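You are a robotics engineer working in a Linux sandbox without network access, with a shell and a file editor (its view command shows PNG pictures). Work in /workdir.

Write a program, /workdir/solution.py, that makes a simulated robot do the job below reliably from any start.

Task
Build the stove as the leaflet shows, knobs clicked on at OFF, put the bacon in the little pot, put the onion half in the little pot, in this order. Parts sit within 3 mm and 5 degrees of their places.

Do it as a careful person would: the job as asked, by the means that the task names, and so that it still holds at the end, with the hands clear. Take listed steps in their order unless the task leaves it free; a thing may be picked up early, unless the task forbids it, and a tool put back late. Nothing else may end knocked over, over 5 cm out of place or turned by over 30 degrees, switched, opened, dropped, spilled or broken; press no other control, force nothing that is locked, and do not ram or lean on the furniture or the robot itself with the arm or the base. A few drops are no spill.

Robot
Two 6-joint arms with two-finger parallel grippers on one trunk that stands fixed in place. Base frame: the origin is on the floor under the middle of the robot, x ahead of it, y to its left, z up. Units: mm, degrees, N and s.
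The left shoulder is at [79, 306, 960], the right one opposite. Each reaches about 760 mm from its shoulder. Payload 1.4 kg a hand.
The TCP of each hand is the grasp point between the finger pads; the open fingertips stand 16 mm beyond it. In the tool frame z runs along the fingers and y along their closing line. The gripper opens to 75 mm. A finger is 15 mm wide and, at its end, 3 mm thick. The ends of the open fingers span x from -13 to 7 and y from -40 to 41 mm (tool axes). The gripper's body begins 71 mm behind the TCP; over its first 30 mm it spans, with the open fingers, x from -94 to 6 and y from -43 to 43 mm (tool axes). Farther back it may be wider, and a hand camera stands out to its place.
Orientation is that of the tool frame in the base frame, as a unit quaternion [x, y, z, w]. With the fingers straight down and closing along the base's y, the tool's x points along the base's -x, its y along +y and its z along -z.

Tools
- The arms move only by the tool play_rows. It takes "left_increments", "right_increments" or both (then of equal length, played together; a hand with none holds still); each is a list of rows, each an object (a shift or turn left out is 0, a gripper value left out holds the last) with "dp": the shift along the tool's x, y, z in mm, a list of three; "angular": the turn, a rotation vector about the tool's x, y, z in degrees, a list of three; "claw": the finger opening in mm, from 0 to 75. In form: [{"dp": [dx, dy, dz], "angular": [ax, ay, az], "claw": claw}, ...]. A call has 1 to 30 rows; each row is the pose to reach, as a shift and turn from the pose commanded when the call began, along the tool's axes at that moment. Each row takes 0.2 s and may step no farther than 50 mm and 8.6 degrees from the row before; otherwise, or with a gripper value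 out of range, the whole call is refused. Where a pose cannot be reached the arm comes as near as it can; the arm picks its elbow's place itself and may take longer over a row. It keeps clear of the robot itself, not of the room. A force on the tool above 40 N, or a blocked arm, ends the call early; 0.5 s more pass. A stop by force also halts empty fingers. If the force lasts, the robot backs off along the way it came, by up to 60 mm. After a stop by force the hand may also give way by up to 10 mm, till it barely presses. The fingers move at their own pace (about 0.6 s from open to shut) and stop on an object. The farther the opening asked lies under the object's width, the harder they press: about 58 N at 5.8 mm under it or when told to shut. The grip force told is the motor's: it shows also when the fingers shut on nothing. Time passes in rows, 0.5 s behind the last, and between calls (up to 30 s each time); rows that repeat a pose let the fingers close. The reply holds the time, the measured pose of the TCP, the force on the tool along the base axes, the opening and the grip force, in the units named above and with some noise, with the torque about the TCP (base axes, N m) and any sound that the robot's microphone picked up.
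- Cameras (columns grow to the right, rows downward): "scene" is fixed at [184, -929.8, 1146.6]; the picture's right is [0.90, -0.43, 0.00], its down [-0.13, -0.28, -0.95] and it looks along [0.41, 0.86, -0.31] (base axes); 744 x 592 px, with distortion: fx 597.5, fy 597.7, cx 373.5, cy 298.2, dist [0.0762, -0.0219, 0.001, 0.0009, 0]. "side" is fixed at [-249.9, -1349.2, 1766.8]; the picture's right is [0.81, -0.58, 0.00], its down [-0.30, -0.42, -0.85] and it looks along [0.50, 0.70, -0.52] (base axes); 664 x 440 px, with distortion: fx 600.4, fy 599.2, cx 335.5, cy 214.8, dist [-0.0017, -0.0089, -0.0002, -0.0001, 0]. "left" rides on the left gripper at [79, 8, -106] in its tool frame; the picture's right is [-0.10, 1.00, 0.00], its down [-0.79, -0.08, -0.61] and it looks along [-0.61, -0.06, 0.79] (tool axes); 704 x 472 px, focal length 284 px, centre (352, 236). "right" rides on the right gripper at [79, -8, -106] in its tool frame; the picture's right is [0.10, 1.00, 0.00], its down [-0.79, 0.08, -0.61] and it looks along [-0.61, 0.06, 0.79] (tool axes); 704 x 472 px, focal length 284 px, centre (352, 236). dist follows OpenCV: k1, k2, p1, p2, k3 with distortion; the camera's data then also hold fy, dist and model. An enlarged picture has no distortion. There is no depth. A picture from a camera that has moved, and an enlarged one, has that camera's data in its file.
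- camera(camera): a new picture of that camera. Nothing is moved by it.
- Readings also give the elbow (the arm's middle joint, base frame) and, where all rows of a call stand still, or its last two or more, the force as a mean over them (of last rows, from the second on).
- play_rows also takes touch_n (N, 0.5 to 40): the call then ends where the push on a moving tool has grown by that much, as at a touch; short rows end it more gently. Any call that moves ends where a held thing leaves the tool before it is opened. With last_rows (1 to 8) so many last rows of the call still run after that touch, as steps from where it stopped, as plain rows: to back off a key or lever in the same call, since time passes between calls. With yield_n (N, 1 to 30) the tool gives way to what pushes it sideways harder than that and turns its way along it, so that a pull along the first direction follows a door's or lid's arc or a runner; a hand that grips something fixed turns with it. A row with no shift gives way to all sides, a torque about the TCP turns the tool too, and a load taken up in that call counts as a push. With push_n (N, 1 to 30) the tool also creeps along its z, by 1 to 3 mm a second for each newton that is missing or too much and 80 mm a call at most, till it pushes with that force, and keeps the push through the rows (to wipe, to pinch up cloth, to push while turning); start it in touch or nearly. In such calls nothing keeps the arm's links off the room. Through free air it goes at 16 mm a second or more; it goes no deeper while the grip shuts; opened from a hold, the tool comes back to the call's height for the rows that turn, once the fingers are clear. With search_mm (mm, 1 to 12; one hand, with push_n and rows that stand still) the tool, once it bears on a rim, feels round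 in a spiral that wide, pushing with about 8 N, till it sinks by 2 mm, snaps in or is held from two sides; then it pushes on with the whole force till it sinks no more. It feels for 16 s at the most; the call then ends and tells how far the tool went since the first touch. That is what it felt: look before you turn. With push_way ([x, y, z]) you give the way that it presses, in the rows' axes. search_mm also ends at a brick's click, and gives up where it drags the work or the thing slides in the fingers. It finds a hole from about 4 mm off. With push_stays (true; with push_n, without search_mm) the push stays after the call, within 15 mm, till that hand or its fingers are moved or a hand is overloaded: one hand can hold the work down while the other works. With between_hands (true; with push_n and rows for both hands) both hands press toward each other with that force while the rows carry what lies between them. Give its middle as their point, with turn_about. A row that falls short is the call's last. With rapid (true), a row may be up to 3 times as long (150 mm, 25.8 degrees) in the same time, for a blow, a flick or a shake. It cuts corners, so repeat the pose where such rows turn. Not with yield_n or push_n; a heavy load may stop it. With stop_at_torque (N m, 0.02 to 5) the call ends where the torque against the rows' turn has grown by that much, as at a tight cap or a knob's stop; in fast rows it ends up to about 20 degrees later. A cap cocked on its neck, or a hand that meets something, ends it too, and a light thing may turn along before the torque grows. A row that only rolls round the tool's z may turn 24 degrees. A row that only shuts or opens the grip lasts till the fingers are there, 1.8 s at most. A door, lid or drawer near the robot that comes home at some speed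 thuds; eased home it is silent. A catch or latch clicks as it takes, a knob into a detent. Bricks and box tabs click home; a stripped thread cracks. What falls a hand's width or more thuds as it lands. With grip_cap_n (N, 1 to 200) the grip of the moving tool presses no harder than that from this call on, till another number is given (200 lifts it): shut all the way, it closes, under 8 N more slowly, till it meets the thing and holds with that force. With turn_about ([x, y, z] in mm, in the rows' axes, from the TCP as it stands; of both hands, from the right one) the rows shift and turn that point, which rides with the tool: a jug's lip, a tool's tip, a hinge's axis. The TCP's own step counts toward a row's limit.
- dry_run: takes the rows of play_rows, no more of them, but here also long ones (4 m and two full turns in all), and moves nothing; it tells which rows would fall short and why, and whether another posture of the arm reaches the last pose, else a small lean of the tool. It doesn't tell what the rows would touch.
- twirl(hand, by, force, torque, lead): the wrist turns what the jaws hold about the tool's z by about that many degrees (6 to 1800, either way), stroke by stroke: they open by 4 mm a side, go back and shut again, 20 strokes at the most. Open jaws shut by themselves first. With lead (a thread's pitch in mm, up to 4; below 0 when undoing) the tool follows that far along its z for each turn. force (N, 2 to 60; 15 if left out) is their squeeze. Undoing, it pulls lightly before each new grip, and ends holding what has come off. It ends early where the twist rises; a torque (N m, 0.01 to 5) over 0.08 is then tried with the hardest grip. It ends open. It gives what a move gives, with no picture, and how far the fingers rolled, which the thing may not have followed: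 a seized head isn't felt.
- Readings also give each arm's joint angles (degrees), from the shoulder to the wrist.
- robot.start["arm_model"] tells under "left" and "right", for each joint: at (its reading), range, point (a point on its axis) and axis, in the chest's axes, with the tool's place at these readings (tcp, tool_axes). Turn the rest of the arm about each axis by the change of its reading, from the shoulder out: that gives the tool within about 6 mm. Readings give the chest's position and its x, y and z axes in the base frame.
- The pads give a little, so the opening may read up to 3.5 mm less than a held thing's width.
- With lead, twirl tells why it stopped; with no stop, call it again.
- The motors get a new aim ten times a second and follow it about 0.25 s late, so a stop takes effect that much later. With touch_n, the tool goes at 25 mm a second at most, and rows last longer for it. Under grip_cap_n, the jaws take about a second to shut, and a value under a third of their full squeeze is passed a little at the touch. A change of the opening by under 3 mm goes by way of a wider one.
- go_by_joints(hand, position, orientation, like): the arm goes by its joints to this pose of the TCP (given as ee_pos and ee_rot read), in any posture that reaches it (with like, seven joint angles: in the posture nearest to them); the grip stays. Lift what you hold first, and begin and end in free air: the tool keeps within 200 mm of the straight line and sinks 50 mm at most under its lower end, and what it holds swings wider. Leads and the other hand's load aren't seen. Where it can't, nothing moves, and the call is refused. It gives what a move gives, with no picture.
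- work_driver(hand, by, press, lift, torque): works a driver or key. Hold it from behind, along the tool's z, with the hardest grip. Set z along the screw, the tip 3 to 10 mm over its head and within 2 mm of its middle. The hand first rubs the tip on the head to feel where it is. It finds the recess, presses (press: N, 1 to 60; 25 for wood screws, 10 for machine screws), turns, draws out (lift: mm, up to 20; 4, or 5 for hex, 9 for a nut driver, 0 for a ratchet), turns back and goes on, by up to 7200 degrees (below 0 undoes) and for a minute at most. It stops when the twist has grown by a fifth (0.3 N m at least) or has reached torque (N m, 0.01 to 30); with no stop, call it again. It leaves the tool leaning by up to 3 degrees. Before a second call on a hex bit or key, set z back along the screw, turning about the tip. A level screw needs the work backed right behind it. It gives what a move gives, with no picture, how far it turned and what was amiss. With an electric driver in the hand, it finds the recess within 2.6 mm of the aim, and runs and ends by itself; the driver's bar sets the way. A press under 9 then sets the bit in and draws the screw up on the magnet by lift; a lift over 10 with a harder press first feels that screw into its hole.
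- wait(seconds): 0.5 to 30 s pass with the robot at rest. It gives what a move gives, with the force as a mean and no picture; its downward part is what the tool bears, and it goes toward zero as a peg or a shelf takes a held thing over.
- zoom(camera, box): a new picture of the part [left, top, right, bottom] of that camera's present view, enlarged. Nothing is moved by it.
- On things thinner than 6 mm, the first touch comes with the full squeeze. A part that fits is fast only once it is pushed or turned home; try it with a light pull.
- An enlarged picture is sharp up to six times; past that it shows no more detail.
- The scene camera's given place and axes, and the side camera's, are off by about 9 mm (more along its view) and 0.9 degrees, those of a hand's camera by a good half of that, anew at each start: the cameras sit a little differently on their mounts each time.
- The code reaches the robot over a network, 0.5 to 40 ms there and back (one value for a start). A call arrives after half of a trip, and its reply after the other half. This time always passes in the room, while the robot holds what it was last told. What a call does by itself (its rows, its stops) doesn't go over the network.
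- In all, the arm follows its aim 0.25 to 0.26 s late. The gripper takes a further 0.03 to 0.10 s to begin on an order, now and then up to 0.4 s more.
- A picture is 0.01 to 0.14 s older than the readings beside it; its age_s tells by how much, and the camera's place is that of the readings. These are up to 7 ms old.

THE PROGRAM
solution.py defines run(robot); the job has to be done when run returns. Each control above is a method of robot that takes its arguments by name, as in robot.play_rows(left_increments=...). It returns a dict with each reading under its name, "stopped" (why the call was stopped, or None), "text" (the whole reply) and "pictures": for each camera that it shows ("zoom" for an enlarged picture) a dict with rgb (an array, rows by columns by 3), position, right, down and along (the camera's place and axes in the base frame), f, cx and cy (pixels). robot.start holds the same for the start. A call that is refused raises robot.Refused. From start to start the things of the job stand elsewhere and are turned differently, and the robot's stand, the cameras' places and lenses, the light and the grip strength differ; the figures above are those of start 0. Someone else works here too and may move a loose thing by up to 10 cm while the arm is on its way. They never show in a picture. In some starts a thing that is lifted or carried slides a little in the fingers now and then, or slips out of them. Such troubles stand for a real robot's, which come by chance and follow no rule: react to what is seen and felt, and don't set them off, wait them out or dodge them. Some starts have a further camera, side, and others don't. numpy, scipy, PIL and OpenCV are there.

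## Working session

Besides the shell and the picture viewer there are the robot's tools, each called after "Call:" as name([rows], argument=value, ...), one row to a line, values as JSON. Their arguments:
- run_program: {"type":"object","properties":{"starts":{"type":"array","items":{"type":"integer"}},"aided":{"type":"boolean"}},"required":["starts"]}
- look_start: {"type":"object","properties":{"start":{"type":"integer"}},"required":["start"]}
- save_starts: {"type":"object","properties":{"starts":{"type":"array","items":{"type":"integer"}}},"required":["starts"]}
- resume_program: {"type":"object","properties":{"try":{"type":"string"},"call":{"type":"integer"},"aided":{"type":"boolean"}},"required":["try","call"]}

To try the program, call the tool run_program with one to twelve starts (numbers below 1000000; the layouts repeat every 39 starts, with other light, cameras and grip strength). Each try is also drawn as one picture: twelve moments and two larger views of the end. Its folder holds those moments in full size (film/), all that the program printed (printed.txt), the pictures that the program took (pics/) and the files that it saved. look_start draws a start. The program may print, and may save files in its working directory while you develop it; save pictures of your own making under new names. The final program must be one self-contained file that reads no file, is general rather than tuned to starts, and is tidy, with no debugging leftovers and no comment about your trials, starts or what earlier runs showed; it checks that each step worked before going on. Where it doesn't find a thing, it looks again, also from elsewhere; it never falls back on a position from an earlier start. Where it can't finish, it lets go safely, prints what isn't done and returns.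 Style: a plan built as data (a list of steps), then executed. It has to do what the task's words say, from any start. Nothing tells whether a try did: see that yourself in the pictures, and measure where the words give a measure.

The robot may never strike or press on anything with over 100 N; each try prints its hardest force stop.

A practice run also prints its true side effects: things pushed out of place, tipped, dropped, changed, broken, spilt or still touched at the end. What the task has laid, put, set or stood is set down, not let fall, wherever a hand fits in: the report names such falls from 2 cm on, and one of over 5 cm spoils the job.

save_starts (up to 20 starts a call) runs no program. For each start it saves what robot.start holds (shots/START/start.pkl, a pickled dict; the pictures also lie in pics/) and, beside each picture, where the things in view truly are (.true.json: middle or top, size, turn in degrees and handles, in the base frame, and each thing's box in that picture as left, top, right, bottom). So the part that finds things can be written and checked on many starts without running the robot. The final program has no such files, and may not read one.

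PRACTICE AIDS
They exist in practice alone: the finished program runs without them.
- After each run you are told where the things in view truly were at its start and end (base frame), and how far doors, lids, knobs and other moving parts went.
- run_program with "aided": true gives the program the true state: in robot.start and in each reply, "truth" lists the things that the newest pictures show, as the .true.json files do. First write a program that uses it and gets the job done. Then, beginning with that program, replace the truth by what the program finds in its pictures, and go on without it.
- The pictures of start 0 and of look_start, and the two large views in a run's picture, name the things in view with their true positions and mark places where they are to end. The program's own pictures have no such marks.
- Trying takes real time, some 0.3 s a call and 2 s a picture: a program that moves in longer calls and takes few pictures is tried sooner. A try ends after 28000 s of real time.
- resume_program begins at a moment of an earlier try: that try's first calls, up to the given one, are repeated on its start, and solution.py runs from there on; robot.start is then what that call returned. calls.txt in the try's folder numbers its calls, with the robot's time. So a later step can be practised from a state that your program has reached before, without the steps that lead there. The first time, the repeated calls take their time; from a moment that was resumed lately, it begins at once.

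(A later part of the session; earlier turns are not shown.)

View /workdir/view/m.png

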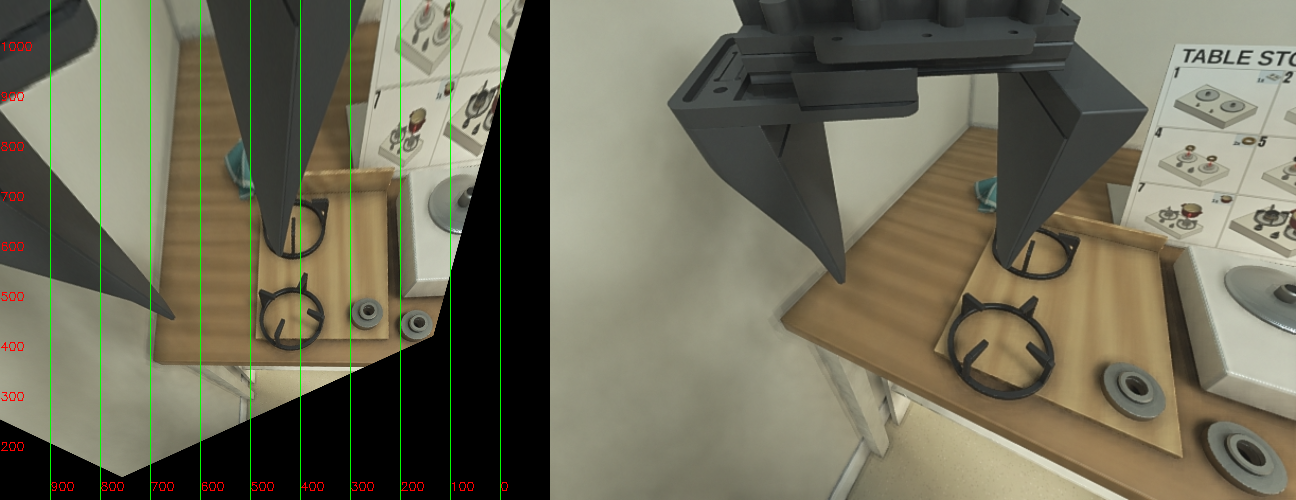

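```bash
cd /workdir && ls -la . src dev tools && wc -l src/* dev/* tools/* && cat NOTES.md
```

```text
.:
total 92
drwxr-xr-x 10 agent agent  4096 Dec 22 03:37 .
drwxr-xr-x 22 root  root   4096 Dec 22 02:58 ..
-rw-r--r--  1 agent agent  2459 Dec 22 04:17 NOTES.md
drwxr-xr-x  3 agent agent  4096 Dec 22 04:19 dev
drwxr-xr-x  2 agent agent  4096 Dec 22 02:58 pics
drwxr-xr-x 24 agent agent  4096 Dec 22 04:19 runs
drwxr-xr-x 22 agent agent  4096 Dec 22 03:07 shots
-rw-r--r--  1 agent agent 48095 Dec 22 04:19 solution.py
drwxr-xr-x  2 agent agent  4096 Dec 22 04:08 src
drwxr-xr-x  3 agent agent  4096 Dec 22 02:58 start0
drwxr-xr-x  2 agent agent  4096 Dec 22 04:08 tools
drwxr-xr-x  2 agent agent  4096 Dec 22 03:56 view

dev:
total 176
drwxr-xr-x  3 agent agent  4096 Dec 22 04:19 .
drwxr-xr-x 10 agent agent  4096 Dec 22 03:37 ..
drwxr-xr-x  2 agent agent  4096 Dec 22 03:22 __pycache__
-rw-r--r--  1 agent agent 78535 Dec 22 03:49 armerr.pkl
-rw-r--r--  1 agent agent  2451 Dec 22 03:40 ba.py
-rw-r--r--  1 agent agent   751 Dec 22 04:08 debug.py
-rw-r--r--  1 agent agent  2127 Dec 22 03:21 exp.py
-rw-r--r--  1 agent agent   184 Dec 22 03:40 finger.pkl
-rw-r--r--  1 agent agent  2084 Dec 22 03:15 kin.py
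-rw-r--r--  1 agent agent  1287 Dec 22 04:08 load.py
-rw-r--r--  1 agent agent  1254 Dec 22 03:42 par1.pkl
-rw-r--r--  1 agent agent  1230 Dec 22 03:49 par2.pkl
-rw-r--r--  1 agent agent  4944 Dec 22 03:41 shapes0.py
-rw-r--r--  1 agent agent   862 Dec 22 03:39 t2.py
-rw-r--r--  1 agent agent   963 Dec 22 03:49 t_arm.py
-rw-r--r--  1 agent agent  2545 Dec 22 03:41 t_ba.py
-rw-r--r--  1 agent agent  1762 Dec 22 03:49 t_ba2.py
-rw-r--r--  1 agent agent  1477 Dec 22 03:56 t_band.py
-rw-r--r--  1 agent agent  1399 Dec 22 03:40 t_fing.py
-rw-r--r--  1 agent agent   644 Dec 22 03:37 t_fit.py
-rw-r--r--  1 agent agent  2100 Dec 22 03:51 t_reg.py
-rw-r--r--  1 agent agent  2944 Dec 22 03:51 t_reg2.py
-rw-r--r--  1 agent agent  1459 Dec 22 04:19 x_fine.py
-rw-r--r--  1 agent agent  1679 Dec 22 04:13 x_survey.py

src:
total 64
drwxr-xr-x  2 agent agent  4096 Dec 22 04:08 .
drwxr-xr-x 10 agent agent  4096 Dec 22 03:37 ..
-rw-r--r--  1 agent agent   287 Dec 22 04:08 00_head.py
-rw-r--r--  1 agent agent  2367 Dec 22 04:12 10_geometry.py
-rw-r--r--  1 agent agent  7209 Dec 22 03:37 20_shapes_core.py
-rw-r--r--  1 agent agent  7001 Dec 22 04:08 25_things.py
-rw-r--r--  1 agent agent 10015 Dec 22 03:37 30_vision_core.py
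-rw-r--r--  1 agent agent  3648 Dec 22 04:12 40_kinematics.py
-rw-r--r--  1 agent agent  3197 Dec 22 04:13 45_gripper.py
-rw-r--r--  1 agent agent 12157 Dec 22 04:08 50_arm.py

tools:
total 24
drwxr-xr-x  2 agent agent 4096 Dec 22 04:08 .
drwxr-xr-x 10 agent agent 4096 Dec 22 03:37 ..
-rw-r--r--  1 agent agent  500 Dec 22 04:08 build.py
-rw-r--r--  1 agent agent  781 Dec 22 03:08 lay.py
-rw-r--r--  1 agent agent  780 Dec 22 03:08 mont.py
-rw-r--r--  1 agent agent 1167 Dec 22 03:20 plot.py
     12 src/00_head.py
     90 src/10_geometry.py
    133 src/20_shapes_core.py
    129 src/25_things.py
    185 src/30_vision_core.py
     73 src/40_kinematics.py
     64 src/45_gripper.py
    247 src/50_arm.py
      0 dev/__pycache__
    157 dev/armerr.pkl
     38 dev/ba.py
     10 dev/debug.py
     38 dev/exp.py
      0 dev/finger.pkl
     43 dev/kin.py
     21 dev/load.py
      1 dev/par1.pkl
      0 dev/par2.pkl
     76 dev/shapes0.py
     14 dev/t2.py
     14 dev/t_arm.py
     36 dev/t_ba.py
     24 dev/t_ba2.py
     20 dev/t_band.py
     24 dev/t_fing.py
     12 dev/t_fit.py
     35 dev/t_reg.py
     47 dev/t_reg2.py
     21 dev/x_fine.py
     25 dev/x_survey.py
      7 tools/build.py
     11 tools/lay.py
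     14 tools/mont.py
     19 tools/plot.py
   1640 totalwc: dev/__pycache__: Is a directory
```

```bash
cd /workdir && cat src/00_head.py src/10_geometry.py src/20_shapes_core.py src/25_things.py
```

```text
"""Build the table stove as its leaflet shows, then put the bacon and the onion half in the little pot."""

import itertools
import math
from collections import namedtuple

import cv2
import numpy as np
from scipy.spatial import ConvexHull
from scipy.spatial.transform import Rotation


# ---------------------------------------------------------------- geometry

UP = np.array([0.0, 0.0, 1.0])


def turn(vector):
    """Rotation matrix of a rotation vector given in degrees."""
    return cv2.Rodrigues(np.radians(np.asarray(vector, float)))[0]


def rot_x(angle):
    c, s = math.cos(math.radians(angle)), math.sin(math.radians(angle))
    return np.array([[1, 0, 0], [0, c, -s], [0, s, c]])


def rot_y(angle):
    c, s = math.cos(math.radians(angle)), math.sin(math.radians(angle))
    return np.array([[c, 0, s], [0, 1, 0], [-s, 0, c]])


def rot_z(angle):
    c, s = math.cos(math.radians(angle)), math.sin(math.radians(angle))
    return np.array([[c, -s, 0], [s, c, 0], [0, 0, 1]])


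def pointing(azimuth, tilt):
    """Tool axes with the fingers down, leant by tilt towards the azimuth and closing across it."""
    return rot_z(azimuth) @ rot_y(180 - tilt)


def turn_of(rotation):
    """Rotation vector, in degrees, of a rotation matrix."""
    return np.degrees(Rotation.from_matrix(rotation).as_rotvec())


def pose(rotation=None, position=None):
    result = np.eye(4)
    if rotation is not None:
        result[:3, :3] = rotation
    if position is not None:
        result[:3, 3] = position
    return result


def shift(x=0.0, y=0.0, z=0.0):
    return pose(None, (x, y, z))


def inverse(frame):
    return pose(frame[:3, :3].T, -frame[:3, :3].T @ frame[:3, 3])


def carry(frame, points):
    return np.asarray(points, float) @ frame[:3, :3].T + frame[:3, 3]


def nudged(frame, step):
    """The frame shifted by step[:3] and turned about its own origin by step[3:], in the outer axes."""
    return pose(turn(step[3:]) @ frame[:3, :3], frame[:3, 3] + step[:3])


def difference(frame, start):
    """The step that nudged() needs to take start to frame."""
    return np.r_[frame[:3, 3] - start[:3, 3], turn_of(frame[:3, :3] @ start[:3, :3].T)]


def unit(vectors):
    return vectors / np.maximum(np.linalg.norm(vectors, axis=-1, keepdims=True), 1e-9)


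def length(vector):
    return float(np.linalg.norm(vector))


def wrap(angle, period=360.0):
    return (angle + period / 2) % period - period / 2


def heading(vector):
    return math.degrees(math.atan2(vector[1], vector[0]))


def yaw_of(frame):
    return heading(frame[:3, 0])


def lean_of(frame):
    return math.degrees(math.acos(min(1.0, max(-1.0, frame[2, 2]))))


# ---------------------------------------------------------------- shapes

class Shape:
    """A rigid thing in its own frame: the edges that a camera sees, and the solids that hide them.

    An edge sample is a row of: point, tangent, the normals of its two faces, the radius by which it
    is rounded, its weight as an outline and its weight as a crease.
    """

    def __init__(self, spacing):
        self.spacing = spacing
        self.edges = np.zeros((0, 15))
        self.cones = []
        self.solids = []

    def add_edges(self, *columns):
        count = len(columns[0])
        parts = [np.broadcast_to(c, (count, 3)) for c in columns[:4]]
        parts += [np.full((count, 1), float(c)) for c in columns[4:]]
        self.edges = np.vstack([self.edges, np.hstack(parts)])

    def line(self, a, b, normal, other, radius=0.0, crease=1.0, spacing=None):
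        a, b = np.asarray(a, float), np.asarray(b, float)
        count = max(1, round(length(b - a) / (spacing or self.spacing)))
        points = a + (np.arange(count)[:, None] + 0.5) / count * (b - a)
        self.add_edges(points, unit(b - a), normal, other, radius, 1.0, crease)

    def lathe(self, profile, at=(0, 0, 0), spacing=None):
        """A solid of revolution. Its profile is a closed loop of (radius, height, crease weight) that runs
        outward along the underside, up the outside and inward over the top."""
        at, spacing = np.asarray(at, float), spacing or self.spacing
        loop = np.array(profile, float)
        along = np.roll(loop[:, :2], -1, 0) - loop[:, :2]
        normals = unit(along[:, ::-1] * [1, -1])
        for i, (radius, height, crease) in enumerate(loop):
            if radius > 0 and crease >= 0:
                count = 4 * max(3, round(radius * math.pi / 2 / spacing))
                angle = (np.arange(count) + 0.5) * 2 * math.pi / count
                out = np.c_[np.cos(angle), np.sin(angle), np.zeros(count)]
                faces = [n[0] * out + n[1] * UP for n in (normals[i - 1], normals[i])]
                self.add_edges(at + radius * out + height * UP, np.cross(UP, out), *faces, 0.0, 1.0, crease)
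            if normals[i, 0] > 0.3 and length(along[i]) > 0.6 * spacing:
                self.cones.append((at, loop[i, :2], along[i], normals[i], round(length(along[i]) / spacing)))
        low, size = loop[:, 1].min(), np.array([loop[:, 0].max(), np.ptp(loop[:, 1])])
        mask = np.zeros((int(size[1] * 4) + 5, int(size[0] * 4) + 3), np.uint8)
        cv2.fillPoly(mask, [np.round((loop[:, :2] - [0, low - 0.5]) * 4).astype(np.int32)], 1)
        inside = cv2.distanceTransform(mask, cv2.DIST_L2, 3) > 2.2

        def hides(points, eye):
            rays = unit(eye - points)
            middle, reach = at + (low + size[1] / 2) * UP, math.hypot(size[0], size[1] / 2)
            nearest = ((middle - points) * rays).sum(1)
            half = reach ** 2 - ((middle - points) ** 2).sum(1) + nearest ** 2
            hit = np.flatnonzero((half > 0) & (nearest + reach > 0))
            half = np.sqrt(half[hit])
            first, last = np.maximum(nearest[hit] - half, 0.8), np.maximum(nearest[hit] + half, 0.8)
            steps = first[:, None] + (last - first)[:, None] * np.linspace(0, 1, 48) ** 1.3
            probe = points[hit, None] + rays[hit, None] * steps[..., None] - at
            col = np.minimum(np.hypot(probe[..., 0], probe[..., 1]) * 4 + 0.5, mask.shape[1] - 1)
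            row = np.clip((probe[..., 2] - low + 0.5) * 4 + 0.5, 0, mask.shape[0] - 1)
            hidden = np.zeros(len(points), bool)
            hidden[hit] = inside[row.astype(int), col.astype(int)].any(1)
            return hidden

        self.solids.append(hides)
        return self

    def prism(self, outline, low, high, frame=np.eye(4), radius=0.0, crease=1.0, foot=True):
        """A convex outline (counter-clockwise, in the frame's x and y) drawn out from low to high."""
        outline = np.array(outline, float)
        sides = unit((np.roll(outline, -1, 0) - outline)[:, ::-1] * [1, -1])
        before = np.roll(sides, 1, 0)
        core = outline - radius * (sides + before) / (1 + (sides * before).sum(1, keepdims=True))
        rotation = frame[:3, :3]
        normals, axis = np.c_[sides, np.zeros(len(sides))] @ rotation.T, rotation[:, 2]
        bottom, top = (carry(frame, np.c_[core, np.full(len(core), z)]) for z in (low + radius, high - radius))
        for i in range(len(core)):
            self.line(bottom[i], top[i], normals[i - 1], normals[i], radius, crease)
            self.line(top[i - 1], top[i], normals[i - 1], axis, radius, crease)
            if foot:
                self.line(bottom[i - 1], bottom[i], normals[i - 1], -axis, radius, crease)
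        planes = np.vstack([normals, axis, -axis])
        offsets = (planes * np.vstack([top, top[0], bottom[0]])).sum(1) + 0.6 * radius - 0.3
        self.solids.append(convex_solid(planes, offsets))
        return self

    def box(self, x, y, z, **more):
        return self.prism([(x[0], y[0]), (x[1], y[0]), (x[1], y[1]), (x[0], y[1])], *z, **more)

    def hides(self, points, eye):
        hidden = np.zeros(len(points), bool)
        for solid in self.solids:
            hidden |= solid(points, eye)
        return hidden

    def contour(self, eye):
        """Points, tangents and weights of the edges in sight from the eye, and for outlines the way out."""
        e = self.edges
        sight = unit(eye - e[:, :3])
        first, second = (e[:, 6:9] * sight).sum(1) > 0, (e[:, 9:12] * sight).sum(1) > 0
        between = unit(e[:, 6:9] + e[:, 9:12])
        across = unit(np.cross(e[:, 3:6], sight))
        across *= np.sign((across * between).sum(1, keepdims=True))
        outline = (first != second)[:, None]
        weights = np.where(first != second, e[:, 13], e[:, 14] * (first & second))
        rows = [np.c_[e[:, :3] + e[:, 12:13] * np.where(outline, across, between), e[:, 3:6], across * outline, weights]]
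        for at, start, along, normal, count in self.cones:
            x, y, z = eye - at
            cosine = (start[0] - normal[1] * (z - start[1]) / normal[0]) / max(math.hypot(x, y), 1e-6)
            if abs(cosine) < 1:
                steps = start + (np.arange(count)[:, None] + 0.5) / count * along
                for side in (-1, 1):
                    angle = math.atan2(y, x) + side * math.acos(cosine)
                    basis = np.array([[math.cos(angle), math.sin(angle), 0], UP])
                    rest = np.r_[unit(along) @ basis, normal @ basis, 1.0]
                    rows.append(np.c_[at + steps @ basis, np.tile(rest, (count, 1))])
        rows = np.vstack(rows)
        rows = rows[rows[:, 9] > 0]
        return rows[~self.hides(rows[:, :3], eye)]


def convex_solid(planes, offsets):
    """The test whether the solid planes @ p <= offsets lies between points and an eye."""
    def hides(points, eye):
        room = offsets - points @ planes.T
        rate = (eye - points) @ planes.T
        meet = room / np.where(np.abs(rate) < 1e-9, 1e-9, rate)
        enters = np.where(rate < 0, meet, 0.0).max(1).clip(0)
        leaves = np.where(rate >= 0, meet, 1.0).min(1).clip(None, 1)
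        return enters < leaves
    return hides


# ---------------------------------------------------------------- the things of the job

# What the hand has to keep clear of: a rounded rectangle (or only its wall), solid from its top downward.
Block = namedtuple("Block", "frame top half radius wall", defaults=((0.0, 0.0), 0.0, 0.0))

# A kind of part. Its frame lies in the middle of its underside. It looks the same after a turn by period
# (0 if round). holds lists (tool pose, width between the fingers, cost); colours lists (points, colour).
Kind = namedtuple("Kind", "name shape blocks radius height period weight holds colours")

HOME = np.eye(4)
TILTS = (-20, -10, 0, 8, 16, 22, 28, 33, 37, 41, 44, 47, 50, 53)
STOVE_HEIGHT, STOVE_HALF = 52.0, (165.0, 105.0)
BURNERS, STEMS = ((-82.0, 28.0), (82.0, 28.0)), ((-45.0, -76.0), (45.0, -76.0))
BOARD_HALF, BOARD_HEIGHT, BOARD_WALL = (160.0, 130.0), 9.0, (10.0, 39.0)
POT_FLOOR, POT_FLOOR_RADIUS = 4.0, 52.0


def holds(azimuths, width, tip_heights, outward=0.0, aside=0.0, cost=0.0):
    """Tool poses round a part, with the pads at a place given along and across the tool's azimuth."""
    result = []
    for azimuth, tilt, (rank, tip) in itertools.product(azimuths, TILTS, enumerate(tip_heights)):
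        axes = pointing(azimuth, tilt)
        height = tip + 5.5 * math.cos(math.radians(tilt)) + 6.0 * abs(math.sin(math.radians(tilt)))
        pad = rot_z(azimuth) @ [outward, aside, height]
        result.append((pose(axes, pad - 10.5 * axes[:, 2]), width, cost + 1.5 * rank))
    return result


def circle(radius, height, count=16):
    angles = (np.arange(count) + 0.5) * 2 * math.pi / count
    return np.c_[radius * np.cos(angles), radius * np.sin(angles), np.full(count, height)]


def stove_shape():
    shape = Shape(5).box((-165, 165), (-104.8, 104.8), (-45, 0), radius=4, crease=0, foot=False)
    for x, y in BURNERS:
        shape.lathe([(0, 0, -1), (54.9, 0, 0.5), (54.9, 3.6, 0.3), (53.1, 4.9, 0), (0, 4.9, -1)], (x, y, 0), 3)
        shape.lathe([(0, 4.9, -1), (9.9, 4.9, 0), (9.9, 17, 0.5), (7.2, 19.2, 1), (0, 19.2, -1)], (x, y, 0), 1.5)
    for x, y in STEMS:
        shape.lathe([(0, 0, -1), (7.9, 0, 1), (7.9, 3, 1), (2.9, 3, -1), (2.9, 14.9, 0), (2, 16, 0), (0, 16, -1)],
                    (x, y, 0), 1.5)
    return shape


def board_shape():
    (x, y), (thickness, height) = BOARD_HALF, BOARD_WALL
    return Shape(6).box((-x, x), (-y, y), (0, BOARD_HEIGHT)).box((x - thickness, x), (-y, y), (0, height), foot=False)


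def knob_kind():
    shape = Shape(1.5).lathe([(0, 0, -1), (16, 0, 1), (16, 13.9, 0.5), (14.7, 15.6, 0.5), (0, 15.6, -1)])
    shape.box((-4.1, 4.1), (-15.25, 15.25), (13.6, 26.9), radius=1.2, crease=0.2, foot=False)
    pointer = [(-1.5, 1.9, 26.9), (1.5, 1.9, 26.9), (1.5, 14.2, 26.9), (-1.5, 14.2, 26.9)]
    for i in range(4):
        shape.line(pointer[i - 1], pointer[i], UP, UP, crease=2, spacing=1)
    return Kind("knob", shape, [Block(HOME, 27, radius=16)], 16, 27, 360, 0.2, holds(ALL_ROUND, 32, (3, 6)),
                [(circle(16.1, 7), "black"), (circle(11, 15.7), "black")])


def base_kind():
    shape = Shape(2).lathe([(10.4, 0, -1), (28.5, 0, 0.5), (28.5, 11, 1), (16.2, 11, 0.7), (16.2, 16.2, 1),
                            (14.8, 18, 1), (10.4, 18, 1)])
    return Kind("alloy base", shape, [Block(HOME, 18, radius=28.5)], 28.5, 18, 0, 0.6, holds(ALL_ROUND, 57, (3, 5)),
                [(circle(23, 11.1), "grey")])


def ring_kind():
    shape = Shape(2).lathe([(16.6, 0, 0.5), (25, 0, 0.5), (25, 11.35, 0.5), (24.6, 12, 0.5), (17.5, 12, 1),
                            (16.6, 10.9, 1)])
    return Kind("brass ring", shape, [Block(HOME, 12, radius=25.5)], 25.5, 12, 0, 0.8, holds(ALL_ROUND, 50, (3, 5)),
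                [(circle(21, 12.1), "brass"), (circle(25.1, 3), "brass")])


def cover_kind():
    shape = Shape(2).lathe([(0, 0, -1), (15, 0, -1), (15, 4.5, -1), (28, 4.5, 1), (28, 11.25, 0.5),
                            (27.7, 12.5, 0.3), (0, 14, -1)])
    return Kind("black cover", shape, [Block(HOME, 14, radius=28)], 28, 14, 0, 1.0, holds(ALL_ROUND, 56, (3, 5)),
                [(circle(22, 13.2), "black"), (circle(8, 14), "black")])


def support_kind():
    shape, blocks = Shape(3).lathe([(55.7, 0, 0), (62.5, 0, 0), (62.5, 6.7, 0.2), (55.7, 6.7, 0.2)]), []
    diagonals = (45, 135, 225, 315)
    for angle in diagonals:
        upright = pose(rot_z(angle) @ rot_x(90))
        shape.prism([(55.9, 6.7), (62, 6.7), (62, 49.4), (55.9, 49.4)], -3.2, 3.2, upright, 0.5, 0)
        shape.prism([(30.8, 42.6), (56.9, 33.3), (56.9, 49.4), (30.8, 49.4)], -3.2, 3.2, upright, 0.5, 0)
        blocks.append(Block(pose(rot_z(angle)) @ shift(46.4), 50, (15.6, 3.2)))
    blocks.append(Block(HOME, 7, radius=59.1, wall=3.4))
    return Kind("pan support", shape, blocks, 62.5, 50, 90, 2.0,
                holds(diagonals, 6.4, (31,), outward=-53) + holds(diagonals, 6.4, (31,), outward=50, cost=0.5),
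                [(circle(59.1, 6.8, 24), "black")])


def pot_kind():
    shape = Shape(4).lathe([(0, 0, -1), (54.8, 0, 0), (58.8, 8.1, 0), (60.2, 51.8, -1), (61.2, 52.3, 0),
                            (61.2, 54.3, 0), (60.2, 54.8, 0), (58.3, 53.8, 1.5), (55.8, 4, -1), (0, 4, -1)])
    blocks = [Block(HOME, 55, radius=59, wall=2.2), Block(HOME, POT_FLOOR, radius=59)]
    for angle in (0, 180):
        shape.box((56, 78), (-17.4, 17.4), (41, 49.3), frame=pose(rot_z(angle)), radius=2, crease=0)
        blocks.append(Block(pose(rot_z(angle)) @ shift(69), 49.3, (9, 17.4)))
    off_handles = [azimuth for azimuth in range(0, 360, 5) if abs(wrap(azimuth, 180)) <= 55]
    return Kind("little pot", shape, blocks, 78, 55, 180, 3.0,
                holds(off_handles, 3.5, (38,), aside=59.3) + holds(off_handles, 3.5, (38,), aside=-59.3),
                [(circle(59.6, 25, 24), "red"), (circle(57.4, 42, 24), "cream")])


def bacon_kind(x, y, height):
    shape = Shape(1.5).box((-x / 2, x / 2), (-y / 2, y / 2), (0, height), radius=2.5, crease=0)
    tips = (height / 2 - 7, height - 12)
    return Kind("bacon", shape, [Block(HOME, height, (x / 2, y / 2))], math.hypot(x, y) / 2, height, 180, 0.3,
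                holds((0, 180), y, tips) + holds((90, 270), x, tips), [])


def onion_kind():
    dome = [(22 * math.cos(a), 4.5 + 23.7 * math.sin(a), 0) for a in np.radians(range(0, 90, 12))]
    shape = Shape(2).lathe([(0, 0, -1), (21, 0, 1), *dome, (3.5, 28.2, 1), (0, 28.2, -1)])
    return Kind("onion half", shape, [Block(HOME, 28, radius=22)], 22, 28, 0, 0.3, holds(ALL_ROUND, 44, (2.5, 4.5)),
                [(circle(19, 17.2), "cream"), (circle(12, 24.8), "cream")])


ALL_ROUND = range(0, 360, 10)
STOVE, BOARD = stove_shape(), board_shape()
KNOB, BASE, RING, COVER, SUPPORT, POT, ONION = (
    make() for make in (knob_kind, base_kind, ring_kind, cover_kind, support_kind, pot_kind, onion_kind))
BACON, BACON_ON_SIDE, BACON_ON_END = bacon_kind(38, 30, 27), bacon_kind(38, 27, 30), bacon_kind(30, 27, 38)
KINDS = (KNOB, BASE, RING, COVER, SUPPORT, POT, ONION, BACON, BACON_ON_SIDE, BACON_ON_END)
```

```bash
cd /workdir && cat src/30_vision_core.py src/40_kinematics.py src/45_gripper.py
```

```text
# ---------------------------------------------------------------- fitting shapes to pictures

class View:
    """A picture with its camera. frame is the camera's pose: x right, y down, z along the view."""

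    def __init__(self, picture, frame=None, blind=None):
        self.rgb = np.ascontiguousarray(picture["rgb"])
        self.f, self.centre = picture["f"], np.array([picture["cx"], picture["cy"]])
        if picture.get("dist") is not None:
            lens = np.array([[self.f, 0, picture["cx"]], [0, picture.get("fy", self.f), picture["cy"]], [0, 0, 1]])
            ideal = np.array([[self.f, 0, picture["cx"]], [0, self.f, picture["cy"]], [0, 0, 1]])
            self.rgb = cv2.undistort(self.rgb, lens, np.asarray(picture["dist"], float), None, ideal)
        self.frame = camera_frame(picture) if frame is None else frame
        self.size = np.array(self.rgb.shape[1::-1])
        self.blind = np.zeros(self.rgb.shape[:2], np.uint8) if blind is None else blind
        self.tones = np.log(self.rgb.astype(np.float32) + 14) @ TONE_AXES
        self.blurred = {}

    def pixels(self, points):
        """Pixels of points that are given in the camera's own axes."""
        return points[..., :2] / np.maximum(points[..., 2:], 1.0) * self.f + self.centre - HALF_PIXEL

    def project(self, points):
        return self.pixels(carry(inverse(self.frame), points))

    def rays(self, pixels):
        flat = (np.asarray(pixels, float) - self.centre + HALF_PIXEL) / self.f
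        return np.concatenate([flat, np.ones_like(flat[..., :1])], -1) @ self.frame[:3, :3].T

    def on_level(self, pixels, height):
        rays = self.rays(pixels)
        return self.frame[:3, 3] + rays * (height - self.frame[2, 3]) / np.minimum(rays[..., 2:], -1e-3)

    def shows(self, pixels, margin=2):
        inside = ((pixels >= margin) & (pixels <= self.size - 1 - margin)).all(-1)
        whole = np.clip(np.round(pixels), 0, self.size - 1).astype(int)
        return inside & (self.blind[whole[..., 1], whole[..., 0]] == 0)

    def smooth(self, sigma):
        sigma = round(2 * sigma) / 2
        if sigma not in self.blurred:
            self.blurred[sigma] = cv2.GaussianBlur(self.tones, (0, 0), max(sigma, 0.5))
        return self.blurred[sigma]

    def contour(self, bodies, others=()):
        """The visible edges of bodies, a list of (shape, pose), in the base frame."""
        eye, rows = self.frame[:3, 3], []
        for i, (shape, frame) in enumerate(bodies):
            part = shape.contour(carry(inverse(frame), eye))
            part[:, :9] = (part[:, :9].reshape(-1, 3) @ frame[:3, :3].T).reshape(-1, 9)
            part[:, :3] += frame[:3, 3]
            local = carry(inverse(self.frame), part[:, :3])
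            part = part[(local[:, 2] > 20) & self.shows(self.pixels(local))]
            for other, place in [*bodies[:i], *bodies[i + 1:], *others]:
                back = inverse(place)
                part = part[~other.hides(carry(back, part[:, :3]), carry(back, eye))]
            rows.append(part)
        return np.vstack(rows)

    def edge_geometry(self, rows):
        """For contour rows: pixels, unit normals there, and pixels along the normal for each mm of shift."""
        local = carry(inverse(self.frame), rows[:, :3])
        sheet = np.cross(local, rows[:, 3:6] @ self.frame[:3, :3])
        sheet /= np.maximum(np.linalg.norm(sheet[:, :2], axis=1, keepdims=True), 1e-9)
        rate = (sheet * self.f / local[:, 2:]) @ self.frame[:3, :3].T
        flip = np.where((rate * rows[:, 6:9]).sum(1, keepdims=True) < 0, -1.0, 1.0)
        return self.pixels(local), sheet[:, :2] * flip, rate * flip

    def edge_strength(self, pixels, normals, step, count):
        """How much the picture changes across the normals, at count steps to either side."""
        line = pixels[:, None] + normals[:, None] * step * np.arange(-count - 1, count + 2)[:, None]
        aside = normals[:, None, ::-1] * [1, -1] * step * 1.5
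        image = self.smooth(0.7 * step)
        samples = [cv2.remap(image, (line + k * aside).astype(np.float32), None, cv2.INTER_LINEAR,
                             borderMode=cv2.BORDER_REPLICATE) for k in (-1, 0, 1)]
        mean = sum(samples) / 3
        across = np.linalg.norm(mean[:, 2:] - mean[:, :-2], axis=2)
        along = np.linalg.norm(samples[2] - samples[0], axis=2)[:, 1:-1] / 1.5
        return np.maximum(across - along, 0) * self.shows(line[:, 1:-1], 1)

    def edge_peaks(self, pixels, normals, step, count):
        """Offsets (px) of the edges near each sample, and how far each is to be believed (0 to 1)."""
        g = self.edge_strength(pixels, normals, step, count + 2)
        left, mid, right = g[:, 1:-3], g[:, 2:-2], g[:, 3:-1]
        peak = (mid > left) & (mid >= right) & (left > 0) & (right > 0)
        fine = np.clip(0.5 * (left - right) / np.minimum(left - 2 * mid + right, -1e-6), -0.5, 0.5)
        sharp = np.maximum(mid - 0.6 * np.minimum(g[:, :-4], g[:, 4:]), 0)
        belief = peak * sharp ** 2 / (sharp ** 2 + FAINT_EDGE ** 2) * (0.6 + 0.4 * np.minimum(sharp / 0.4, 1))
        return (np.arange(-count, count + 1) + fine) * step, belief


TONE_AXES = np.array([[0.58, 1.2, 0.7], [0.58, 0.0, -1.4], [0.58, -1.2, 0.7]], np.float32)
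FAINT_EDGE = 0.045
HALF_PIXEL = 0.5


def camera_frame(picture):
    axes = np.array([picture["right"], picture["down"], picture["along"]]).T
    return pose(Rotation.from_matrix(axes).as_matrix(), picture["position"])


def spread(mm, degrees):
    """Covariance of a step from its standard deviations (numbers, or one for each axis)."""
    return np.diag(np.r_[np.broadcast_to(mm, 3), np.broadcast_to(degrees, 3)] ** 2.0)


Fit = namedtuple("Fit", "frame score count covariance")


def refine(views, bodies, frame, prior, others=(), reach=3.0, start=None):
    """Move a group of bodies, given as (shape, pose in the group), from frame onto the edges in the views.

    prior is the covariance of the step from frame; reach (mm) is how far off the edges may lie.
    """
    current = frame if start is None else start
    stiffness = np.linalg.inv(prior)
    widths = [reach * 0.5 ** k for k in range(8) if reach * 0.5 ** k > 0.3] + [0.25]
    for width in widths:
        placed = [(shape, current @ inner) for shape, inner in bodies]
        found = []
        for view in views:
            rows = view.contour(placed, others)
            if len(rows) < 8:
                continue
            pixels, normals, rate = view.edge_geometry(rows)
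            scale = np.median(np.linalg.norm(rate, axis=1))
            sigma = max(width * scale, 0.7)
            step = max(1.0, min(sigma / 2, 0.5 * scale))
            offsets, belief = view.edge_peaks(pixels, normals, step, int(3 * sigma / step) + 2)
            jacobian = np.c_[rate, np.radians(np.cross(rows[:, :3] - current[:3, 3], rate))]
            found.append((jacobian / sigma, offsets / sigma, belief, rows[:, 9]))
        if not found:
            return Fit(frame, 0.0, 0, prior)
        gone, step = difference(current, frame), np.zeros(6)
        for _ in range(6):
            normal, pull, matched = stiffness.copy(), -stiffness @ gone, 0.0
            for jacobian, offsets, belief, weights in found:
                near = belief * np.exp(-0.5 * (offsets - (jacobian @ step)[:, None]) ** 2)
                total = near.sum(1)
                trust = weights * total / (total + 0.25) * SAMPLE_WORTH
                normal += (jacobian.T * trust) @ jacobian
                pull += jacobian.T @ (trust * (near * offsets).sum(1) / (total + 1e-9))
                matched += weights @ near.max(1)
            step = np.linalg.solve(normal, pull)
        current = nudged(current, step)
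    count = sum(weights.sum() for *_, weights in found)
    return Fit(current, matched / count, count, np.linalg.inv(normal))


SAMPLE_WORTH = 0.5


def slide(view, bodies, frames, reach, others=(), grain=1.0, keep=3):
    """Try each of the frames at all shifts across the view within reach (mm); give the best as (score, frame)."""
    middle = carry(inverse(view.frame), frames[0][:3, 3])
    scale = view.f / max(middle[2], 40.0)
    cell = max(1.0, grain * scale)
    size = np.round(view.size / cell).astype(int)
    small = cv2.GaussianBlur(cv2.resize(view.tones, tuple(size), interpolation=cv2.INTER_AREA), (0, 0), 0.6)
    gx, gy = (cv2.Sobel(small, cv2.CV_32F, *d, scale=0.25) for d in ((1, 0), (0, 1)))
    xx, yy, xy = (gx * gx).sum(2), (gy * gy).sum(2), (gx * gy).sum(2)
    seen = cv2.resize((view.blind == 0).astype(np.float32), tuple(size), interpolation=cv2.INTER_AREA) > 0.99
    field = np.dstack([xx - yy, 2 * xy]) * (seen / (xx + yy + 0.15 ** 2))[..., None]
    far = int(reach * scale / cell) + 1
    field = cv2.copyMakeBorder(field.astype(np.float32), far, far, far, far, cv2.BORDER_CONSTANT)
    windows = np.lib.stride_tricks.sliding_window_view(field, (2 * far + 1, 2 * far + 1), (0, 1))
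    grid = np.mgrid[-far:far + 1, -far:far + 1]
    penalty = 0.06 * (grid ** 2).sum(0) / far ** 2
    results = []
    for frame in frames:
        rows = view.contour([(shape, frame @ inner) for shape, inner in bodies], others)
        if len(rows) < 8:
            continue
        pixels, normals, _ = view.edge_geometry(rows)
        col, row = np.clip((pixels + 0.5) * size / view.size, 0, size - 1).astype(int).T
        wanted = np.c_[normals[:, 0] ** 2 - normals[:, 1] ** 2, 2 * normals[:, 0] * normals[:, 1]] * rows[:, 9:]
        scores = np.tensordot(wanted.astype(np.float32), windows[row, col], 2) / (rows[:, 9].sum() + 10) - penalty
        tops = np.argwhere(scores >= cv2.dilate(scores, np.ones((5, 5))))
        for top in sorted(tops, key=lambda t: -scores[tuple(t)])[:keep]:
            local = carry(inverse(view.frame), frame[:3, 3])
            moved = local + np.r_[(top[::-1] - far) * cell * local[2] / view.f, 0]
            results.append((scores[tuple(top)], pose(frame[:3, :3], carry(view.frame, moved))))
    return sorted(results, key=lambda result: -result[0])[:keep]


# ---------------------------------------------------------------- the arm's geometry

SIDES = {"left": 1, "right": -1}
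SHOULDER = np.array([60.0, 300.0, 960.0])
SHOULDER_LINK, UPPER_ARM, FOREARM, WRIST_LINK, FOREARM_BEND = 20.0, 264.0, 252.24, 74.0, 103.76
WRIST_TO_TCP = np.array([44.0, 0.0, 166.3])
STRETCHED = FOREARM_BEND - 90
LOWEST = np.array([-145.0, -85.0, STRETCHED + 10, -85.0, 6.0, -115.0])
HIGHEST = np.array([170.0, 115.0, 165.0, 85.0, 174.0, 115.0])


def shoulder(side):
    return SHOULDER * [1, side, 1]


def chain(side, joints):
    """The tool's pose, and a point on each joint's axis with that axis."""
    swing = rot_z(-side * joints[0])
    points = [shoulder(side), shoulder(side) + swing[:, 0] * SHOULDER_LINK]
    points.append(points[1] + swing @ rot_y(joints[1])[:, 2] * UPPER_ARM)
    points.append(points[2] + swing @ rot_y(joints[1] + joints[2] - FOREARM_BEND)[:, 0] * FOREARM)
    pitched = swing @ rot_y(joints[1] + joints[2] + joints[3])
    points += [points[3] + pitched[:, 2] * WRIST_LINK] * 2
    rotation = pitched @ rot_x(-side * (joints[4] - 90)) @ rot_z(-side * joints[5])
    axes = [-side * UP, *[swing[:, 1]] * 3, -side * pitched[:, 0], -side * rotation[:, 2]]
    return pose(rotation, points[4] + rotation @ WRIST_TO_TCP), np.array(points), np.array(axes)


def forward(side, joints):
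    return chain(side, joints)[0]


def jacobian(side, joints, point):
    """How a point that rides with the tool shifts and turns for each degree of each joint."""
    _, points, axes = chain(side, joints)
    return np.c_[np.radians(np.cross(axes, point - points)), axes].T


def backward(side, tools):
    """Joint angles for one tool pose or an array of them. Out of reach, the elbow comes out below STRETCHED."""
    rotation = tools[..., :3, :3]
    wrist = tools[..., :3, 3] - rotation @ WRIST_TO_TCP - shoulder(side)
    swing = np.arctan2(wrist[..., 1], wrist[..., 0])
    cos, sin = np.cos(swing)[..., None], np.sin(swing)[..., None]
    out = cos * rotation[..., 0, :] + sin * rotation[..., 1, :]
    across = cos * rotation[..., 1, :] - sin * rotation[..., 0, :]
    pitch = np.arctan2(out[..., 2], rotation[..., 2, 2]) % (2 * math.pi)
    sway, roll = -np.arcsin(np.clip(across[..., 2], -1, 1)), np.arctan2(across[..., 0], across[..., 1])
    far = np.hypot(wrist[..., 0], wrist[..., 1]) - SHOULDER_LINK - WRIST_LINK * np.sin(pitch)
    high = wrist[..., 2] - WRIST_LINK * np.cos(pitch)
    bend = (far ** 2 + high ** 2 - UPPER_ARM ** 2 - FOREARM ** 2) / (2 * UPPER_ARM * FOREARM)
    elbow = np.arccos(np.clip(bend, -1, 1))
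    lift = np.arctan2(far, high) - np.arctan2(FOREARM * np.sin(elbow), UPPER_ARM + FOREARM * np.cos(elbow))
    joints = np.degrees(np.stack([-side * swing, lift, elbow, pitch - lift - elbow, -side * sway, -side * roll], -1))
    joints[..., 2] -= 100 * np.maximum(bend - 1, 0)
    return joints + [0, 0, STRETCHED, -STRETCHED, 90, 0]


def spare_travel(joints):
    """Degrees left to the nearest joint limit; below zero where a pose cannot be reached."""
    return np.minimum(joints - LOWEST, HIGHEST - joints).min(-1)


def weight_torques(side, joints, load=0.0):
    """Torques (N m) on the joints from the arm's own weight and from a load (N) at the TCP."""
    tool, points, axes = chain(side, joints)
    places = [points[1:3].mean(0), points[2:4].mean(0), points[3], points[4], carry(tool, [-44, 0, -120]), tool[:3, 3]]
    torques = np.zeros(6)
    for place, weight, last in zip(places, (11.8, 9.8, 3.9, 3.9, 8.8, load), (2, 3, 4, 5, 6, 6)):
        torques[:last] += (axes[:last] * np.cross(UP, place - points[:last])).sum(1) * weight / 1000
    return torques


# ---------------------------------------------------------------- the gripper

# A finger's corners in the tool frame, with y counted from its pad.
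FINGER_FRONT = np.array([(6, 0, 14.1), (6, 2.6, 14.1), (5.6, 7.6, -11.9), (6.6, 23.5, -52.9)])
FINGER_BACK = np.array([(-6.8, 0, 14.1), (-43.5, 1.7, -28.2), (-95, 0, -53)])
OPEN = 75.0


def on_finger(points, width, side):
    return (np.asarray(points, float) + [0, width / 2, 0]) * [1, side, 1]


def finger_edges(width):
    """The edges of both fingers that the hand's camera sees."""
    shape, facing = Shape(1.5), (1, 0, -1)
    for side in (-1, 1):
        corners = on_finger(np.vstack([FINGER_BACK[1::-1], FINGER_FRONT]), width, side)
        for i in range(5):
            shape.line(corners[i], corners[i + 1], facing, facing, spacing=0.7 if i == 2 else None)
    return shape


def gripper_mask(view, tool, width):
    """The pixels that the hand itself covers."""
    hulls = [[(x, y, z) for x, z in ((8, -61), (8, -100), (-95, -72), (-95, -100)) for y in (-62, 62)]]
    for side in (-1, 1):
        waist = [FINGER_FRONT[2], (6, 0, -12), (-30, 0, -12)]
        hulls.append(on_finger([*FINGER_FRONT[:2], FINGER_BACK[0], *waist], width, side))
        hulls.append(on_finger([*waist, FINGER_FRONT[3], (6, 0, -62), (6, 23, -72), *FINGER_BACK[1:], (-95, 0, -62)],
                               width, side))
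    mask = np.ones(view.rgb.shape[:2], np.uint8)
    for hull in hulls:
        pixels = np.clip(view.project(carry(tool, hull)), -20000, 20000).astype(np.int32)
        cv2.fillConvexPoly(mask, cv2.convexHull(pixels), 0)
    return (cv2.distanceTransform(mask, cv2.DIST_L2, 3) < view.f / 90 + 1).astype(np.uint8)


def camera_mount(picture, nominal, width):
    """The camera's true pose in the tool frame, from where the open fingers show in its picture."""
    view, fingers = View(picture, nominal), [(finger_edges(width), HOME)]
    depths = [pose(None, nominal[:3, 2] * depth) for depth in range(-12, 13, 3)]
    fits = [refine([view], fingers, HOME, spread(5, 0.4), reach=1.5, start=frame)
            for _, frame in slide(view, fingers, depths, 14, grain=0.5, keep=4)]
    best = max(fits, key=lambda fit: fit.score)
    return best.score, inverse(best.frame) @ nominal


def hand_points(width):
    """Rows of point (tool frame) and padding that stand for the hand with its camera."""
    rows = []
    for side in (-1, 1):
        for z in (16, 11, 5, -2, -10, -19, -29, -40, -52):
            thickness = np.interp(-z, -FINGER_FRONT[1:, 2], FINGER_FRONT[1:, 1]) + 0.4
            back = np.interp(-z, (-16, 28, 53), FINGER_BACK[:, 0])
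            section = [(6, 0, z), (6, thickness, z), (back, 1.5, z)]
            if z < 0:
                section += [(6, thickness / 2, z), (back / 2, thickness / 2, z)]
            rows += [(*point, 0.0) for point in on_finger(section, width, side)]
    rows += [(x, y, -66, 6) for x in (2, -44, -90) for y in (-56, -28, 0, 28, 56)]
    rows += [(x, 0, -113, 12) for x in (20, 40, 60)]
    rows += [(87 + x, y, -111 + z, 4) for x, z in ((-16, -2), (16, 2), (2, -16), (-2, 16)) for y in (-19, 0, 19)]
    return np.array(rows + [(-44, 0, z, 40) for z in (-110, -166, -240)])
```

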